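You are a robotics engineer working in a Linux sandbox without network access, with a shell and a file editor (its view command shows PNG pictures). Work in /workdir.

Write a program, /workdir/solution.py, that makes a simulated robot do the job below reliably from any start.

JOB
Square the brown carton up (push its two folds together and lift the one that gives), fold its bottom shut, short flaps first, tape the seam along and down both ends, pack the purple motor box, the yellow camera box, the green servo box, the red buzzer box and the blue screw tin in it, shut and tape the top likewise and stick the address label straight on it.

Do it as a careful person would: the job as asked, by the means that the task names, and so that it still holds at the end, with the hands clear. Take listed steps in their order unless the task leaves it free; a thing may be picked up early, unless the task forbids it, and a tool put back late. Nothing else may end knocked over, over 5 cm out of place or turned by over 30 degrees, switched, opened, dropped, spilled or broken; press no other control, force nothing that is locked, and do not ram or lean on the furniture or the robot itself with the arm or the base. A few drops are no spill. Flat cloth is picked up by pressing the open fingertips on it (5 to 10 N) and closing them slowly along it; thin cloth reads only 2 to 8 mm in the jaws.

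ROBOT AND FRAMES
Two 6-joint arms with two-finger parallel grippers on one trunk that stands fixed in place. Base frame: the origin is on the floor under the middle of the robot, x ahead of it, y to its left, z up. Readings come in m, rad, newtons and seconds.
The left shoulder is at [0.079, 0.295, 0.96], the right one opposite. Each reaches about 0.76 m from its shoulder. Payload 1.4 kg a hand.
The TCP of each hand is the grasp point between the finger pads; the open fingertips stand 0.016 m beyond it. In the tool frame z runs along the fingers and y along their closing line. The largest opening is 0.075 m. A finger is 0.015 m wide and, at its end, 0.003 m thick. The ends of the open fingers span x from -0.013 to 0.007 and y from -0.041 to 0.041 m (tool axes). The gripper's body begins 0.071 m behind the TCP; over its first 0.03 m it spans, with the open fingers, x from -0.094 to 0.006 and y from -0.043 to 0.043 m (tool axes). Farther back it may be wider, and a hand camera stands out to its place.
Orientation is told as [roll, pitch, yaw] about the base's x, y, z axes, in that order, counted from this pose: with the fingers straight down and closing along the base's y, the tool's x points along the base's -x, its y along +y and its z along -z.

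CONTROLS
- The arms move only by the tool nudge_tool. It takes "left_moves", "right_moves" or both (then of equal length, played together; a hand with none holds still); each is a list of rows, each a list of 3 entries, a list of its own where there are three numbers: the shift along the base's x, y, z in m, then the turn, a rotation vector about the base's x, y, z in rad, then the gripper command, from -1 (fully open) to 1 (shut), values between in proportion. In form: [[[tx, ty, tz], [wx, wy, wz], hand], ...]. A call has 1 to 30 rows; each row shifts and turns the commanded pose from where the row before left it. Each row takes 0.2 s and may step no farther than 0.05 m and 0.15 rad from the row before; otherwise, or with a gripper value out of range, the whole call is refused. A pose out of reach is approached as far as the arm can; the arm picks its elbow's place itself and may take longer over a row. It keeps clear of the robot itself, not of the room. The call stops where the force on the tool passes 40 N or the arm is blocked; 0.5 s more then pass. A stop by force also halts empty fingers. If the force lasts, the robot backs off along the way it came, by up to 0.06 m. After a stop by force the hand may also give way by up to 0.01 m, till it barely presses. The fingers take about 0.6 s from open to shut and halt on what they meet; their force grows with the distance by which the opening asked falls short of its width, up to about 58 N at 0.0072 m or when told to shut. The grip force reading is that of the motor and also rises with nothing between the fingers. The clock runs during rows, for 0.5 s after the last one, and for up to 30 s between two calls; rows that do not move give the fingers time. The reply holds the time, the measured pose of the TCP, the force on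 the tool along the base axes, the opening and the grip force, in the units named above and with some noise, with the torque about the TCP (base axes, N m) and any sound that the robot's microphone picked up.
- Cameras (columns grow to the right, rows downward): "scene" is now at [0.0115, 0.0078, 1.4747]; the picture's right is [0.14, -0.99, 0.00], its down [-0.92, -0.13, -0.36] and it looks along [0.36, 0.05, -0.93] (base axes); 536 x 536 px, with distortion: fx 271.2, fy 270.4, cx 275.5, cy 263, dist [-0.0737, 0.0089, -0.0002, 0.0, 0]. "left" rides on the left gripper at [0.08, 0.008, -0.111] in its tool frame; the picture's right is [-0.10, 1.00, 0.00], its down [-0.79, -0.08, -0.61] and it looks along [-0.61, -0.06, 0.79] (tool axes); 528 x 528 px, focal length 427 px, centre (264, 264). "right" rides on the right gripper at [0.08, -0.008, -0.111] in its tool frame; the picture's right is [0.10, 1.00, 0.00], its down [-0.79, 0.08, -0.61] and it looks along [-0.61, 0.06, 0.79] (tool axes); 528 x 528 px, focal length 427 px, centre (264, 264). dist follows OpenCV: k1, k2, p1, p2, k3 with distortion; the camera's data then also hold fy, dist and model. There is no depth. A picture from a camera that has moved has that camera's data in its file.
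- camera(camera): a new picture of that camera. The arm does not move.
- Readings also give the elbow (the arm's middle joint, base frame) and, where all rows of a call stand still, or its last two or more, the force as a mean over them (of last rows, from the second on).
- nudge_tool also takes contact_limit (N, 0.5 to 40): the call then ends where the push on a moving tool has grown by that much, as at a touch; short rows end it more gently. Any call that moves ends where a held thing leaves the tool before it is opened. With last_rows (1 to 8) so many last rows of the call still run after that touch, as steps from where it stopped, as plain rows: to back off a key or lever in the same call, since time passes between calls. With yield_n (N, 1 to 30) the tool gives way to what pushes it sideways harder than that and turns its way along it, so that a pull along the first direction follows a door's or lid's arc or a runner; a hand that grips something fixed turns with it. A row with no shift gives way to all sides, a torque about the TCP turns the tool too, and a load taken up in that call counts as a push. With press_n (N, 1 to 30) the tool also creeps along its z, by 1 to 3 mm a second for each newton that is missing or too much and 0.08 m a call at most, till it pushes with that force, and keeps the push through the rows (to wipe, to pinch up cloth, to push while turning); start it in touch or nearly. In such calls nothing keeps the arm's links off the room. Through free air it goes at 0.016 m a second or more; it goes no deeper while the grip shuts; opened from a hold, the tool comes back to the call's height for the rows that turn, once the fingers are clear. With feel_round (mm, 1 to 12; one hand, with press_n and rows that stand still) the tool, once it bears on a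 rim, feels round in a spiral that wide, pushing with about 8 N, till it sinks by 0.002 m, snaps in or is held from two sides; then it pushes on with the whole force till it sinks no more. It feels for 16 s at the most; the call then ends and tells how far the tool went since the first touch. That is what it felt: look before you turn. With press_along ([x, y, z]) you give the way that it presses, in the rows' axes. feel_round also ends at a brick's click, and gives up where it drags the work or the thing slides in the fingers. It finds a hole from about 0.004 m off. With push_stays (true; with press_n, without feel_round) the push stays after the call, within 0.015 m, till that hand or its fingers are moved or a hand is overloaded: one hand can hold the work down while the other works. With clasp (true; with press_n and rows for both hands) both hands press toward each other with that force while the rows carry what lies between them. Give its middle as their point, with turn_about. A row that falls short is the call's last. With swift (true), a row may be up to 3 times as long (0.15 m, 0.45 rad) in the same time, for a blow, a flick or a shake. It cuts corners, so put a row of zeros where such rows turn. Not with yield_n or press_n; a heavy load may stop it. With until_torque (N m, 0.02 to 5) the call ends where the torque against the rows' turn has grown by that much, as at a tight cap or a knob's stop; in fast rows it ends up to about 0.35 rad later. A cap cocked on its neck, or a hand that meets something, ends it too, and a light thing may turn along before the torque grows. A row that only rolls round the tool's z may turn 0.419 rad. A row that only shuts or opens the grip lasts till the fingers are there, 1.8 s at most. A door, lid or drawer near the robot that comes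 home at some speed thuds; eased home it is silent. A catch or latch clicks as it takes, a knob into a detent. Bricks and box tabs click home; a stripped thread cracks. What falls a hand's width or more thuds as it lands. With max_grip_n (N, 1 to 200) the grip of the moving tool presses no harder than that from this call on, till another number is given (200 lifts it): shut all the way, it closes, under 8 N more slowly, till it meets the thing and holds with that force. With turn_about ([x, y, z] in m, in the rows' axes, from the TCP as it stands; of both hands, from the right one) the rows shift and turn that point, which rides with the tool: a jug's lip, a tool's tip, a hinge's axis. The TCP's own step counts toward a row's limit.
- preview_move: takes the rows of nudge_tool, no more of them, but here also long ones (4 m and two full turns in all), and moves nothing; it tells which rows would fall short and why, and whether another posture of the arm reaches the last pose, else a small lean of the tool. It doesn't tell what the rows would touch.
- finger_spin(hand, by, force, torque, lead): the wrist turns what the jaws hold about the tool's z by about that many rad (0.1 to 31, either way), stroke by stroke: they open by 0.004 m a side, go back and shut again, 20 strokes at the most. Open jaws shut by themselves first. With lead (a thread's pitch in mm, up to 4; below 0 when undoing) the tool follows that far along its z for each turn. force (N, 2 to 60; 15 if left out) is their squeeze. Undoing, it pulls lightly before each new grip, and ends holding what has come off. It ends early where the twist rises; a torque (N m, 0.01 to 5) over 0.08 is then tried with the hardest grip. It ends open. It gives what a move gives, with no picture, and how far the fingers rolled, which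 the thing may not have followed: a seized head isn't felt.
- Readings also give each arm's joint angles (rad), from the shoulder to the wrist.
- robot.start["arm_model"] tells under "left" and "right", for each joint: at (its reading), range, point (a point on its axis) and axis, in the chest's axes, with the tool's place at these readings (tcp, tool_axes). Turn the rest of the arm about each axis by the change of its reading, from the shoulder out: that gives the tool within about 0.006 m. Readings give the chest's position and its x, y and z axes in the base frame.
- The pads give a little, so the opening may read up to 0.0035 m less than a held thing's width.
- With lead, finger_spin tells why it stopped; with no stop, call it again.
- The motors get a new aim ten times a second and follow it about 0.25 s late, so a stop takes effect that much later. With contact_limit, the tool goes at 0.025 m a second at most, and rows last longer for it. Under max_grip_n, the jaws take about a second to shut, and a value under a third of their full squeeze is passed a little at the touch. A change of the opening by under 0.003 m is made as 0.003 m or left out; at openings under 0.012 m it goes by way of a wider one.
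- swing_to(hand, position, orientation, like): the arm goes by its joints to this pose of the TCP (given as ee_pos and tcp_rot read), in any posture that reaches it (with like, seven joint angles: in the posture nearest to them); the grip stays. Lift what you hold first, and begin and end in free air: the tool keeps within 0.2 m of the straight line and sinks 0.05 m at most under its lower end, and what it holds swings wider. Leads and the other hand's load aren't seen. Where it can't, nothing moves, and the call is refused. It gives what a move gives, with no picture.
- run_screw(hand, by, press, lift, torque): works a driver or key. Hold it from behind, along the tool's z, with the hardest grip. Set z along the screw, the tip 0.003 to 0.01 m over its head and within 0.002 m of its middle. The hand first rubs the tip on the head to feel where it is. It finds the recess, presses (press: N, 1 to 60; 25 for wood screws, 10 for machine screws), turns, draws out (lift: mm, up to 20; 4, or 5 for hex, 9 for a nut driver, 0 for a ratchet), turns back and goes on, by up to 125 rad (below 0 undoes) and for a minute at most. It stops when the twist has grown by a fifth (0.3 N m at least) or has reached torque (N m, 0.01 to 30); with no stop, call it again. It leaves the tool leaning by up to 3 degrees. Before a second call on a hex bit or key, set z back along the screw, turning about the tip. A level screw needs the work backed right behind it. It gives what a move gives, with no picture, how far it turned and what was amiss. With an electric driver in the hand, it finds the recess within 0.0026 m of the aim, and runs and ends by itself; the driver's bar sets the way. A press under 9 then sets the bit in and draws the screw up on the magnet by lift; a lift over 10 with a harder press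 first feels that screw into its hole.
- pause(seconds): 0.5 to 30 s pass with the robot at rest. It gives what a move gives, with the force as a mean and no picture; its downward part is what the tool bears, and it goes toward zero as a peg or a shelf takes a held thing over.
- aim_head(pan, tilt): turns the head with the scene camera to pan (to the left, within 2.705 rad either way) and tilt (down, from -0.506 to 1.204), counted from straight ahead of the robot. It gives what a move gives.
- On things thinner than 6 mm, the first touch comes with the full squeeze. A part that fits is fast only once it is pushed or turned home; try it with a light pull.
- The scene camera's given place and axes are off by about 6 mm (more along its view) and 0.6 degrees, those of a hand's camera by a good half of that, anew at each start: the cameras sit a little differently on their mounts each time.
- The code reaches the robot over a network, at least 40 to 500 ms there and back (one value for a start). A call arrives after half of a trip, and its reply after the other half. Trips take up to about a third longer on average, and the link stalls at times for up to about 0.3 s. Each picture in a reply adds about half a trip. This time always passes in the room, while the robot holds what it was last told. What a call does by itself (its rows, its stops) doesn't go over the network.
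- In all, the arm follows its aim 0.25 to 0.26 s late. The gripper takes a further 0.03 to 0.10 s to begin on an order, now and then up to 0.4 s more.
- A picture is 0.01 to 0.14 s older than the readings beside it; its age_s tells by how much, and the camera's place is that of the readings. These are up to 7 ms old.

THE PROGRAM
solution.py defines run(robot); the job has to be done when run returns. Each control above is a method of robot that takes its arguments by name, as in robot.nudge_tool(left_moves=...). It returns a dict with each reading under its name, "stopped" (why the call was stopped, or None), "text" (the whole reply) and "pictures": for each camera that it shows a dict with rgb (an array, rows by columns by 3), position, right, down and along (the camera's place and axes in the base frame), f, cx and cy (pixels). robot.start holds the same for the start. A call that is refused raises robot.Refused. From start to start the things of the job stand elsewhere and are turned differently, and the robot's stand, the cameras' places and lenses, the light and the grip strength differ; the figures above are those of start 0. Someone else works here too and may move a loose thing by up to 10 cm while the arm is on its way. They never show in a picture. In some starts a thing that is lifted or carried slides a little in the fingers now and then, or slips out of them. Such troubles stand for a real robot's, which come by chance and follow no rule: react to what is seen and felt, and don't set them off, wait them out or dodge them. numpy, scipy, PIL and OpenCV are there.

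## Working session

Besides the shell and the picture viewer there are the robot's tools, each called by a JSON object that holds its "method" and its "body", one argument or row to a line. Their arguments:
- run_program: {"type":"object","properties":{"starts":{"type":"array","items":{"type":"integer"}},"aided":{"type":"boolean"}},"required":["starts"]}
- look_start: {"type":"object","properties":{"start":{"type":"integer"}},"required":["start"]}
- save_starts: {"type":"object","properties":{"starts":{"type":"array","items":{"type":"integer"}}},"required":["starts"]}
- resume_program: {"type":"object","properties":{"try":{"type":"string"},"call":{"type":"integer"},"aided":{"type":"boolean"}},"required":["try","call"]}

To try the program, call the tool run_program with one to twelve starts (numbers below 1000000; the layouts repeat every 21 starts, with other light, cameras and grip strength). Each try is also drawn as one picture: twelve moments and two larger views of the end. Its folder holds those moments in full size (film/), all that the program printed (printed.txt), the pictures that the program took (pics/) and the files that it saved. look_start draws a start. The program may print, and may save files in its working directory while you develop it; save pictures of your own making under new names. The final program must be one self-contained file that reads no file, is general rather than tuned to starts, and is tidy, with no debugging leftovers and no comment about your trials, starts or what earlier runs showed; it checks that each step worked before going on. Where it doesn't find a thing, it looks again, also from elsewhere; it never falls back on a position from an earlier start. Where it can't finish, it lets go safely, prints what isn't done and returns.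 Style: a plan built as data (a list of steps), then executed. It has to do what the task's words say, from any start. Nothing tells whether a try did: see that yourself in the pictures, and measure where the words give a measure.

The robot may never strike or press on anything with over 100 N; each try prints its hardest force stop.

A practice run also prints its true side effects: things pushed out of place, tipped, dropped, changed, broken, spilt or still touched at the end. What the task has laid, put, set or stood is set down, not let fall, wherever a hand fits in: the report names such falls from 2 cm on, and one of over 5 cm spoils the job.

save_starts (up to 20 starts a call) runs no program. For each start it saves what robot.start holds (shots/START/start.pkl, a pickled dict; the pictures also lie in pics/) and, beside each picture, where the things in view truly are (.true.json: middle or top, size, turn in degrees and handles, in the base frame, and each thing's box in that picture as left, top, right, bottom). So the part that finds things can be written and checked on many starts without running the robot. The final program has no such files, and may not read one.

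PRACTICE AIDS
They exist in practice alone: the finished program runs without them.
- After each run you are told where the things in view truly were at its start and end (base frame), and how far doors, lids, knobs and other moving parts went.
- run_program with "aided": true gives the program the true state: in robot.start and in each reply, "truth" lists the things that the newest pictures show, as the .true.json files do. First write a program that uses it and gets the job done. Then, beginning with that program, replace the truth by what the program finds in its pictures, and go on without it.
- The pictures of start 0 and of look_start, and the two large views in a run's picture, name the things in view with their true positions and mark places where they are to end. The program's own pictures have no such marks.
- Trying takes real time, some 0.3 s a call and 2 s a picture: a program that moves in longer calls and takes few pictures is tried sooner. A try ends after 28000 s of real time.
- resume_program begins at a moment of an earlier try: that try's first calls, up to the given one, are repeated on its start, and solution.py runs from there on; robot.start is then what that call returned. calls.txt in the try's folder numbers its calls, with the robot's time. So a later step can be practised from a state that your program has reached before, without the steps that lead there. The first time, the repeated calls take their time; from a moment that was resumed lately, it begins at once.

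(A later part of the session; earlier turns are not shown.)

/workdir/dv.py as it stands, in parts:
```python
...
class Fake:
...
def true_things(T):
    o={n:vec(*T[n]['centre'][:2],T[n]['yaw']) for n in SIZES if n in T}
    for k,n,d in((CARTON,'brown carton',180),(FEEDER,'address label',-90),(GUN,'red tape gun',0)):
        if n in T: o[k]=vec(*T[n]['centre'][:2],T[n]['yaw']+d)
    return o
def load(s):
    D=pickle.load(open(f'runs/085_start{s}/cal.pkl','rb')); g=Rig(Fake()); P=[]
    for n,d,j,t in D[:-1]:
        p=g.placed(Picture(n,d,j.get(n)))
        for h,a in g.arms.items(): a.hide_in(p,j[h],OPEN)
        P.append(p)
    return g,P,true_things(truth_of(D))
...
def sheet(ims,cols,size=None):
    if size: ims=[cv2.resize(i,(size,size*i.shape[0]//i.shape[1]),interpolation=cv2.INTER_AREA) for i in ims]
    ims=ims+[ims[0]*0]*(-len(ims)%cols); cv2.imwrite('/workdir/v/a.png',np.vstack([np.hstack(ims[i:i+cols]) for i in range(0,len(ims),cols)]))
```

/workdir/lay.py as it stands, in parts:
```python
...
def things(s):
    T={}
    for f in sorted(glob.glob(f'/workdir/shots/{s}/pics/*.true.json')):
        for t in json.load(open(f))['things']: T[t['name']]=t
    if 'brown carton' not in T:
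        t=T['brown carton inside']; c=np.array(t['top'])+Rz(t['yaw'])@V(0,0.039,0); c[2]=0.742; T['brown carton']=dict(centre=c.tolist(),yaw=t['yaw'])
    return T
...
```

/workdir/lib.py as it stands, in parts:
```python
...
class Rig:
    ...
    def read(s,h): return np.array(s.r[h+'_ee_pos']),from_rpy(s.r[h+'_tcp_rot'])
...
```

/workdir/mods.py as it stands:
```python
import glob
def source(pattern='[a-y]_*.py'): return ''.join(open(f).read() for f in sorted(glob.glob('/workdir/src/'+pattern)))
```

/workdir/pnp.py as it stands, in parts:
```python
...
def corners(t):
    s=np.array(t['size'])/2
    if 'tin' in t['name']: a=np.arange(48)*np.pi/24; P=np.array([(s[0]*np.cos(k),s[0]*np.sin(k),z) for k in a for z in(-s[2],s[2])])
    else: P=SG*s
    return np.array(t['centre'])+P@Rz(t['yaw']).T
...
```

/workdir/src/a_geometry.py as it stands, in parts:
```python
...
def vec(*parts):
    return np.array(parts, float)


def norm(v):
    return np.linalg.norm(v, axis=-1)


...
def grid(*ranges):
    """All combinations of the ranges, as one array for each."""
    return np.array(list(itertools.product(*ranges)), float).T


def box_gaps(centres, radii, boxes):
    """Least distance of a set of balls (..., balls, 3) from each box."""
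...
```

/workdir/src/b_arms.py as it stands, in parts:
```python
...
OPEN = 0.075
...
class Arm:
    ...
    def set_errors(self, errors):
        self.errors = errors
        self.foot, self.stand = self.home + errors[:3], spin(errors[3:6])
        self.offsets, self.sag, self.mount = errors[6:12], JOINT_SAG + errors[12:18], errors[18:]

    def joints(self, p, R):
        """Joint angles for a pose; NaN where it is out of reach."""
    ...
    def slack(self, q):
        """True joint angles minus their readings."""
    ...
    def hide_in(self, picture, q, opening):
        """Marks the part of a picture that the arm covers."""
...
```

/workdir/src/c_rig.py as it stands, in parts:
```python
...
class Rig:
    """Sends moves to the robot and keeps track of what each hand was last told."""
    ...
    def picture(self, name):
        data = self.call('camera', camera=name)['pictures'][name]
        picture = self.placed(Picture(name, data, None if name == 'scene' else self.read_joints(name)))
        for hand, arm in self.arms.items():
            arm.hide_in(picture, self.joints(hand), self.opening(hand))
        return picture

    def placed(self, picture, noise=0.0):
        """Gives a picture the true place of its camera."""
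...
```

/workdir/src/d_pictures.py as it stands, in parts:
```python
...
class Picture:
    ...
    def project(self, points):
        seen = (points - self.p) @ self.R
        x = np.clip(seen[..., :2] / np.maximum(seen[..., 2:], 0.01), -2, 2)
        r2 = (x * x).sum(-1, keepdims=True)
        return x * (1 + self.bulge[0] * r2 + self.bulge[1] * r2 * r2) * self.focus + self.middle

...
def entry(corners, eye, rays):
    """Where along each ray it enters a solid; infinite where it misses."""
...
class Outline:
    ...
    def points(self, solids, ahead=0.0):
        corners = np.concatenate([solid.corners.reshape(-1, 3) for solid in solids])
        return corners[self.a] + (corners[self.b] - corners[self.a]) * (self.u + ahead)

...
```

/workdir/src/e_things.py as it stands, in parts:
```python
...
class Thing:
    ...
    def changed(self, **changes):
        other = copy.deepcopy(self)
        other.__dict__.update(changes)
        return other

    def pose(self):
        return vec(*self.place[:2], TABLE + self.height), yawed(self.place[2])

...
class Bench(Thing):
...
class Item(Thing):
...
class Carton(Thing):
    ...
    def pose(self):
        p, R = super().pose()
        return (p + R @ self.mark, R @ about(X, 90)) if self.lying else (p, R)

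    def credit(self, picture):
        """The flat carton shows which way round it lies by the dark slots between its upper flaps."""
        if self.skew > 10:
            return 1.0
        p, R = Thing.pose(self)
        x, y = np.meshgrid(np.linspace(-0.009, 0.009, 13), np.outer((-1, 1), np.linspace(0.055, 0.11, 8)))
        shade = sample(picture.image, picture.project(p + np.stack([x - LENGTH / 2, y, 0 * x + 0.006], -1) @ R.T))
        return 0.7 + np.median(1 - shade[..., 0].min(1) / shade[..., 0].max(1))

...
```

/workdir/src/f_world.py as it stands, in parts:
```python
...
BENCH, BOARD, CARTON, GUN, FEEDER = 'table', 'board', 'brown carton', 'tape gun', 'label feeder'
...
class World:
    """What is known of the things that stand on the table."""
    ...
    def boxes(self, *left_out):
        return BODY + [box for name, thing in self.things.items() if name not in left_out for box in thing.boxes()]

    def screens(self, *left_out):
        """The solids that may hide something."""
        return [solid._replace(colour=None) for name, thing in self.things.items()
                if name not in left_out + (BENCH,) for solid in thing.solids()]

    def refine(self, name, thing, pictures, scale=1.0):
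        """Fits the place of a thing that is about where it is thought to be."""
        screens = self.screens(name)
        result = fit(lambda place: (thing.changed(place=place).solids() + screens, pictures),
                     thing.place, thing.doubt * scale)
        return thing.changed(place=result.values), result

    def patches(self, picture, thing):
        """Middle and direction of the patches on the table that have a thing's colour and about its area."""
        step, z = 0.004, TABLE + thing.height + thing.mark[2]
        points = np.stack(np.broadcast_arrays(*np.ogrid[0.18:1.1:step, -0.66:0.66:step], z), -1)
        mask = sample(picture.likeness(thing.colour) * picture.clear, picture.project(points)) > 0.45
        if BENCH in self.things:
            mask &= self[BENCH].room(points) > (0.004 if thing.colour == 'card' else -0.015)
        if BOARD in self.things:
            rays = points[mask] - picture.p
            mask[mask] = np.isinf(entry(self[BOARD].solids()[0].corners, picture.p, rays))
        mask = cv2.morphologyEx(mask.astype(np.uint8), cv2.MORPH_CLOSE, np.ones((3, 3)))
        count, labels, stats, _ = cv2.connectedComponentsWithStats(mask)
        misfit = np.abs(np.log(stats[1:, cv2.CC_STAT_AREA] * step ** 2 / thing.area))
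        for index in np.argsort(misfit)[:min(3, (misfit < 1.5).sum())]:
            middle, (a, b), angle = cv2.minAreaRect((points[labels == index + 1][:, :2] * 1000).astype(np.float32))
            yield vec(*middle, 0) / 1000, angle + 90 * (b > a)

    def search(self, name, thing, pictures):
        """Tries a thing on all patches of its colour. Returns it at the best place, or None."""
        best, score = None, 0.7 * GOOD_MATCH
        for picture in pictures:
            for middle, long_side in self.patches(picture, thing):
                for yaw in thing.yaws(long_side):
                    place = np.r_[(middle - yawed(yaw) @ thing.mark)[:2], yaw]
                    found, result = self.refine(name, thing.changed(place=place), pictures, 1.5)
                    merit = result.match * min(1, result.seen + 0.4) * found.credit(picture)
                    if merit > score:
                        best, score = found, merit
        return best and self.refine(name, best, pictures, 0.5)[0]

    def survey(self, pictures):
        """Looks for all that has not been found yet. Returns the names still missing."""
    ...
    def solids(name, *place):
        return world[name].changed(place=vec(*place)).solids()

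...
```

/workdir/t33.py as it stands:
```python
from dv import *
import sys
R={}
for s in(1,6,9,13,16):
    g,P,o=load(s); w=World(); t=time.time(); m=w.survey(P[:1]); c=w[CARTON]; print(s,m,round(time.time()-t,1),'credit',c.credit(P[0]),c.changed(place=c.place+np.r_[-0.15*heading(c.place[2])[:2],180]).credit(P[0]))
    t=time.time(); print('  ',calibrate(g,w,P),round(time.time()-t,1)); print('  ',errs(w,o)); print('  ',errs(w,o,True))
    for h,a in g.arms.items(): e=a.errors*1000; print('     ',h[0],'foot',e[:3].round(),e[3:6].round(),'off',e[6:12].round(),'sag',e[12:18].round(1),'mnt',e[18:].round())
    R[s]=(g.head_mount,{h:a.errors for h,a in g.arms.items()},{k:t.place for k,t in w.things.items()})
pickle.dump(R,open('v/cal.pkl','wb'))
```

```bash
cd /workdir && sed -i 's/x - LENGTH \/ 2, y/x + LENGTH \/ 2 - WIDTH, y/' src/e_things.py && python t33.py | grep -v foot | grep -A3 credit | awk 'NR%4!=3' && cat > t35.py <<'E'
from dv import *
R=pickle.load(open('v/cal.pkl','rb')); ims=[]
for s in R:
    g,P,o=load(s); g.head_mount=R[s][0]
    for h,a in g.arms.items():
        a.set_errors(R[s][1][h]); D=pickle.load(open(f'runs/085_start{s}/cal.pkl','rb')); M=[p for p in P if p.name==h]
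        im=np.max([p.image for p in M],0) ; p=g.placed(M[0]); q=p.joints; tp,tR=a.pose(q+a.slack(q)); im=np.clip(np.sort([p.image for p in M],0)[-3],0,1)**0.6*255
        for sd in(-1,1):
            px=p.project(tp+np.array([(x,sd*y,0.016) for x in(-0.013,0.007) for y in(0.0375,0.0405)])@tR.T); x0,y0=(150 if sd<0 else 365)-(0 if h=='right' else 35),185 if (sd<0)==(h=='right') else 205; x0,y0=int(x0)-35,int(y0)-35
            c=cv2.resize(im[y0:y0+90,x0:x0+90,::-1].astype(np.uint8),None,fx=4,fy=4,interpolation=cv2.INTER_CUBIC)
            for u in px: cv2.circle(c,tuple(int(v) for v in((u-(x0,y0)+.5)*4).round()),3,(0,0,255),-1)
            ims.append(c)
sheet(ims,4,280)
E
python t35.py
```

```text
1 [] 2.5 credit 0.99603105 0.710555
   (np.float64(0.5877293453613683), 9) 9.3
   blu 1,-0,0 red 0,0,-1 yel -0,-0,0 gre -0,-0,0 pur 0,0,-1 bro -0,-0,0 lab -0,0,-0 tap 0,0,0
6 [] 1.8 credit 0.9544474 0.7102071
   (np.float64(0.5691539856071887), 9) 9.0
   blu 0,0,0 red 1,-1,-1 yel -0,-0,0 gre -0,-0,0 pur 0,1,-1 bro 0,-1,-0 lab -1,-0,0 tap -0,1,1
9 [] 2.3 credit 1.0194199 0.7255056
   (np.float64(0.5777335631713675), 9) 8.8
   blu -0,-0,0 red 0,1,-0 yel -0,-1,0 gre -1,0,-0 pur -0,0,0 bro 1,-1,-0 lab -0,1,-0 tap 1,-0,0
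13 [] 1.7 credit 1.1188157 0.7089606
   (np.float64(0.6180400789062832), 9) 8.7
   blu 0,-0,0 red -0,0,-0 yel -0,-0,-0 gre -0,-1,0 pur 0,1,-1 bro -1,-1,-0 lab 1,1,-0 tap 1,0,0
16 [] 1.6 credit 0.9886447 0.7161912
   (np.float64(0.5797792228899938), 9) 8.4
   blu 0,0,0 red 0,0,-1 yel -1,0,-0 gre -0,-0,-0 pur 0,0,1 bro -0,-0,-0 lab -0,-0,-1 tap 1,1,0
```

View /workdir/v/a.png

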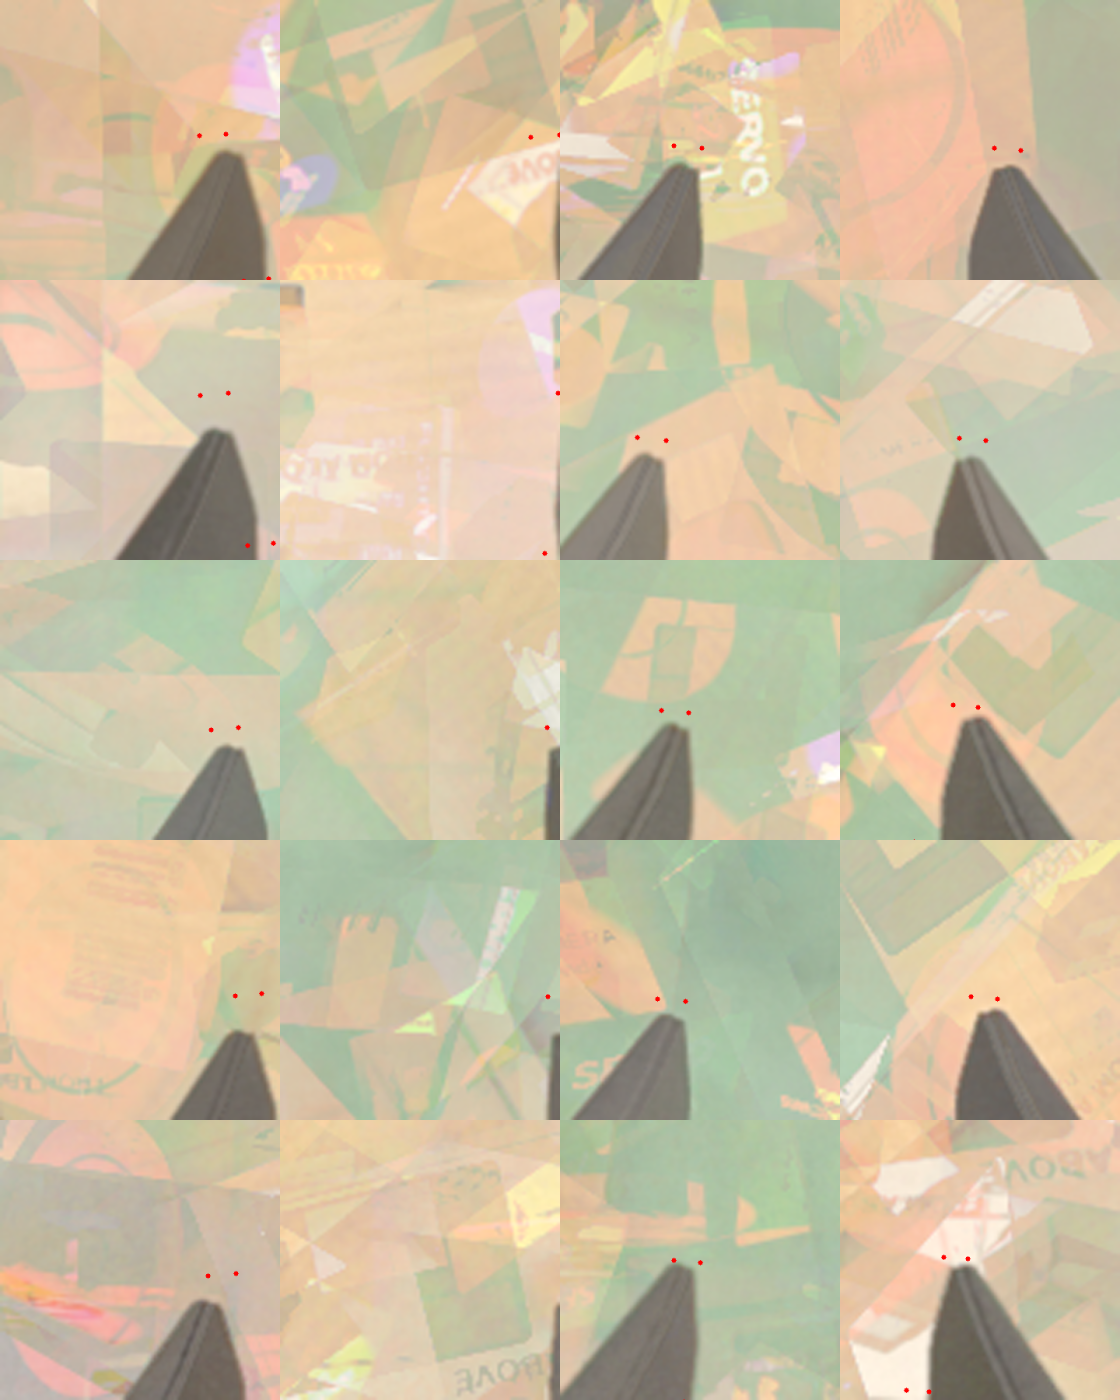

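```bash
cd /workdir
cat > t36.py <<'E'
from dv import *
import lay
W={}; ims=[]
for s in range(21):
    f=Fake(); f.start=pickle.load(open(f'shots/{s}/start.pkl','rb')); g=Rig(f); p=g.placed(Picture('scene',f.start['pictures']['scene'],None))
    for h,a in g.arms.items(): a.hide_in(p,g.joints(h),OPEN)
    T=lay.things(s); o=true_things(T); w=World(); m=w.survey([p]); K=[k for k in o if k in w.things]; d=np.median([w[k].place-o[k] for k in K],0)*vec(1,1,0)
    for k in K:
        if norm((w[k].place-d-o[k])[:2])>0.008: print('  wrong',k,w[k].place-d-o[k])
    W[s]={k:o[k] if k in o else t.place-d for k,t in w.things.items()}; W[s].update(o); print(s,m,[k for k in(GUN,FEEDER,*SIZES) if k not in W[s]],W[s].get(BENCH),W[s].get(BOARD))
pickle.dump(W,open('v/worlds.pkl','wb'))
E
python t36.py
```

```text
  wrong red buzzer box [ 0.0618 -0.7039 63.0518]
0 ['label feeder'] [] [0.5673 0.0428 0.5223] [0.6793 0.124  2.3387]
1 [] [] [0.6562 0.0408 0.335 ] [0.7884 0.0614 0.5249]
  wrong brown carton [ 0.296  -0.6004 10.7364]
2 ['table', 'tape gun', 'yellow camera box', 'blue screw tin'] ['tape gun'] None [  0.6446   0.033  -10.9135]
3 ['tape gun', 'yellow camera box', 'green servo box', 'blue screw tin'] ['blue screw tin'] [0.6541 0.1533 0.2149] [ 0.7329 -0.023   4.1544]
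4 ['label feeder'] [] [0.6556 0.0391 0.324 ] [0.7607 0.0038 7.3434]
5 [] [] [0.6676 0.0409 0.3172] [ 0.764   0.1692 -4.6468]
6 ['label feeder'] [] [ 0.6172  0.0391 -0.4389] [ 0.6711  0.0045 -4.158 ]
7 [] [] [0.6568 0.0395 0.0544] [ 0.7528  0.0608 -2.4992]
8 ['label feeder'] [] [ 0.6156 -0.0594  0.6226] [ 0.7366 -0.0388  1.3315]
9 [] [] [ 0.6174  0.089  -0.657 ] [0.7111 0.1345 9.9876]
  wrong brown carton [  0.0028  -0.0812 180.6118]
10 ['table', 'board', 'label feeder', 'purple motor box'] [] None None
  wrong red buzzer box [-0.0653 -0.7344 60.3158]
11 ['table', 'brown carton', 'tape gun', 'label feeder', 'blue screw tin'] ['tape gun'] None [ 0.7908 -0.1116  2.3185]
  wrong green servo box [  0.0062   0.0066 181.9493]
12 ['yellow camera box', 'blue screw tin'] [] [ 0.6213 -0.0123  0.8261] [ 0.7146 -0.0185  3.1353]
13 ['label feeder'] [] [ 0.6076  0.0379 -0.3395] [0.7399 0.0043 1.9729]
  wrong brown carton [ 0.2805 -0.6639 -2.9286]
14 ['table', 'tape gun', 'label feeder', 'blue screw tin'] [] None [0.6823 0.1438 3.9059]
  wrong brown carton [ 0.0063  0.0347 -0.2584]
15 ['table', 'tape gun', 'label feeder', 'purple motor box', 'blue screw tin'] ['tape gun'] None [ 0.7068  0.1456 -0.9504]
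16 [] [] [ 0.6188 -0.0077  0.1952] [ 0.6285 -0.0214 -2.4696]
  wrong green servo box [-0.0058 -0.0087  0.8099]
17 ['tape gun', 'yellow camera box', 'blue screw tin'] ['tape gun', 'blue screw tin'] [ 0.6642 -0.0067 -0.4301] [ 0.7851  0.135  -4.1333]
18 ['yellow camera box'] [] [ 0.6173 -0.0106  0.2331] [0.7341 0.0117 0.2993]
  wrong brown carton [-0.0075  0.0389  0.0143]
19 ['table'] [] None [ 0.6147 -0.0644 -0.8851]
  wrong red buzzer box [ 0.0236 -0.712   5.271 ]
20 [] [] [ 0.6684 -0.0106 -0.1083] [ 0.7881  0.0098 -0.1316]
```

```bash
cd /workdir && python - <<'E'
s=open('src/f_world.py').read()
s=s.replace("""        if BOARD in self.things:
            rays = points[mask] - picture.p
            mask[mask] = np.isinf(entry(self[BOARD].solids()[0].corners, picture.p, rays))
""","""        for solid in self.screens(name, CARTON):
            mask[mask] = np.isinf(entry(solid.corners, picture.p, points[mask] - picture.p))
""").replace("def patches(self, picture, thing):","def patches(self, name, thing, picture):").replace("self.patches(picture, thing)","self.patches(name, thing, picture)")
s=s.replace("        count, labels, stats, _ = cv2.connectedComponentsWithStats(mask)","        mask = cv2.morphologyEx(mask, cv2.MORPH_OPEN, np.ones((3, 3)))\n        _, labels, stats, _ = cv2.connectedComponentsWithStats(mask)")
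open('src/f_world.py','w').write(s)
s=open('t36.py').read()
s=s.replace("w=World(); m=","w=World(); b=max((w.refine(BENCH,Bench((x,y,0)),[p]) for x in(.57,.61,.65) for y in(-.06,-.01,.04,.09)),key=lambda r:r[1].match); w.things[BENCH]=b[0]; m=")
s=s.replace("print(s,m,","""x,y=W[s][BENCH][:2]; W[s].setdefault(GUN,vec(x-0.135,y-0.355,0)); W[s].setdefault(TIN,vec(0.58,-0.16,0)); W[s].setdefault(BOARD,vec(0.70,0,-5)); print(s,""")
open('t36.py','w').write(s)
E
cat >> dv.py <<'E'
def layout(s):
    W=pickle.load(open('/workdir/v/worlds.pkl','rb'))[s]; mk={BENCH:Bench,BOARD:Board,CARTON:Carton,GUN:Gun,FEEDER:Feeder}
    return World({k:(mk[k]() if k in mk else Item(k)).changed(place=p) for k,p in W.items()})
def topview(w,tag='',marks=(),S=400):
    im=np.full((int(0.66*S),int(1.1*S),3),255,np.uint8); px=lambda P:np.round(np.c_[(0.55-P[:,1])*S,(0.86-P[:,0])*S]).astype(np.int32)
    C={'table':(200,230,200),'card':(120,160,200),'purple':(160,40,140),'yellow':(0,220,220),'green':(0,150,0),'red':(0,0,220),'blue':(220,60,0),'tape':(0,120,220),'white':(190,190,190),'dark':(0,0,0),None:(60,60,60)}
    for t in sorted(w.things.values(),key=lambda t:t.height):
        for so in t.solids(): h=cv2.convexHull(px(so.corners.reshape(-1,3))); cv2.fillConvexPoly(im,h,C[so.colour]); cv2.polylines(im,[h],True,(70,70,70),1)
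    for x in(.3,.5,.7):
        for y in(-.3,0,.3): cv2.drawMarker(im,tuple(int(v) for v in px(np.array([[x,y]]))[0]),(255,0,255),0,6)
    for m in marks: cv2.circle(im,tuple(int(v) for v in px(np.array([m]))[0]),3,(0,0,0),-1)
    cv2.putText(im,str(tag),(5,20),0,0.6,(0,0,0),2); return im
E
python t36.py | grep wrong; cat > t37.py <<'E'
from dv import *
ims=[]
for s in range(21):
    w=layout(s); c=w[CARTON]; out=[]
    for k in(FEEDER,PURPLE,RED):
        best=135
        for a in range(135,80,-2):
            P=np.concatenate([b.centre+(grid(*[np.linspace(-1,1,n) for n in(7,12,1)]).T*b.half)@b.axes.T for b in c.changed(skew=a).boxes()])
            if box_gaps(P,0.002,w[k].boxes()).min()>0.003: break
        out.append(a)
    print(s,out,'edge %.3f board %.3f'%(w[BENCH].place[0]-0.313,w[BOARD].place[0]),c.place.round(3)); ims.append(topview(w,s))
sheet(ims,4)
E
python t37.py
```

```text
  wrong brown carton [ -0.0114  -0.082  181.5935]
  wrong tape gun [ -0.0435   0.     361.3486]
  wrong brown carton [  0.0026  -0.0812 180.5854]
  wrong red buzzer box [ -0.0662  -0.7341 239.1525]
  wrong brown carton [  0.0379  -0.0696 179.6932]
  wrong green servo box [  0.0062   0.0067 181.9848]
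  wrong red buzzer box [-0.0135  0.0034 82.4169]
  wrong label feeder [  0.2606  -0.5681 439.6974]
  wrong brown carton [ 0.0079  0.0416 -0.2818]
  wrong green servo box [-0.0058 -0.0087  0.7811]
  wrong label feeder [  0.0127   0.     270.7413]
0 [111, 111, 135] edge 0.255 board 0.680 [ 0.474  0.125 96.   ]
1 [115, 135, 135] edge 0.343 board 0.788 [ 0.515  0.135 90.   ]
2 [115, 133, 135] edge 0.305 board 0.645 [ 0.492  0.137 81.   ]
3 [119, 117, 135] edge 0.343 board 0.734 [ 0.545  0.083 76.   ]
4 [135, 135, 135] edge 0.342 board 0.761 [ 0.453  0.122 90.   ]
5 [97, 133, 135] edge 0.343 board 0.764 [  0.506   0.151 107.   ]
6 [113, 135, 135] edge 0.304 board 0.671 [ 0.529  0.112 75.   ]
7 [129, 111, 135] edge 0.344 board 0.753 [ 0.552  0.138 73.   ]
8 [115, 135, 135] edge 0.303 board 0.737 [ 0.465  0.035 90.   ]
9 [135, 123, 135] edge 0.304 board 0.711 [  0.435   0.204 114.   ]
10 [107, 123, 135] edge 0.306 board 0.700 [ 0.497  0.051 93.   ]
11 [135, 135, 135] edge 0.355 board 0.791 [  0.464   0.065 115.   ]
12 [105, 135, 135] edge 0.308 board 0.715 [ 0.524  0.079 74.   ]
13 [135, 135, 135] edge 0.295 board 0.740 [  0.447   0.064 179.   ]
14 [103, 135, 135] edge 0.305 board 0.683 [ 0.522  0.197 91.   ]
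15 [115, 135, 135] edge 0.306 board 0.707 [ 0.462  0.116 81.   ]
16 [135, 135, 135] edge 0.306 board 0.628 [ 0.487  0.057 92.   ]
17 [121, 135, 135] edge 0.351 board 0.779 [ 0.492  0.076 96.   ]
18 [115, 135, 135] edge 0.304 board 0.734 [ 0.464  0.085 90.   ]
19 [107, 135, 135] edge 0.256 board 0.615 [ 0.389  0.019 99.   ]
20 [115, 129, 135] edge 0.355 board 0.788 [ 0.515  0.085 90.   ]
```

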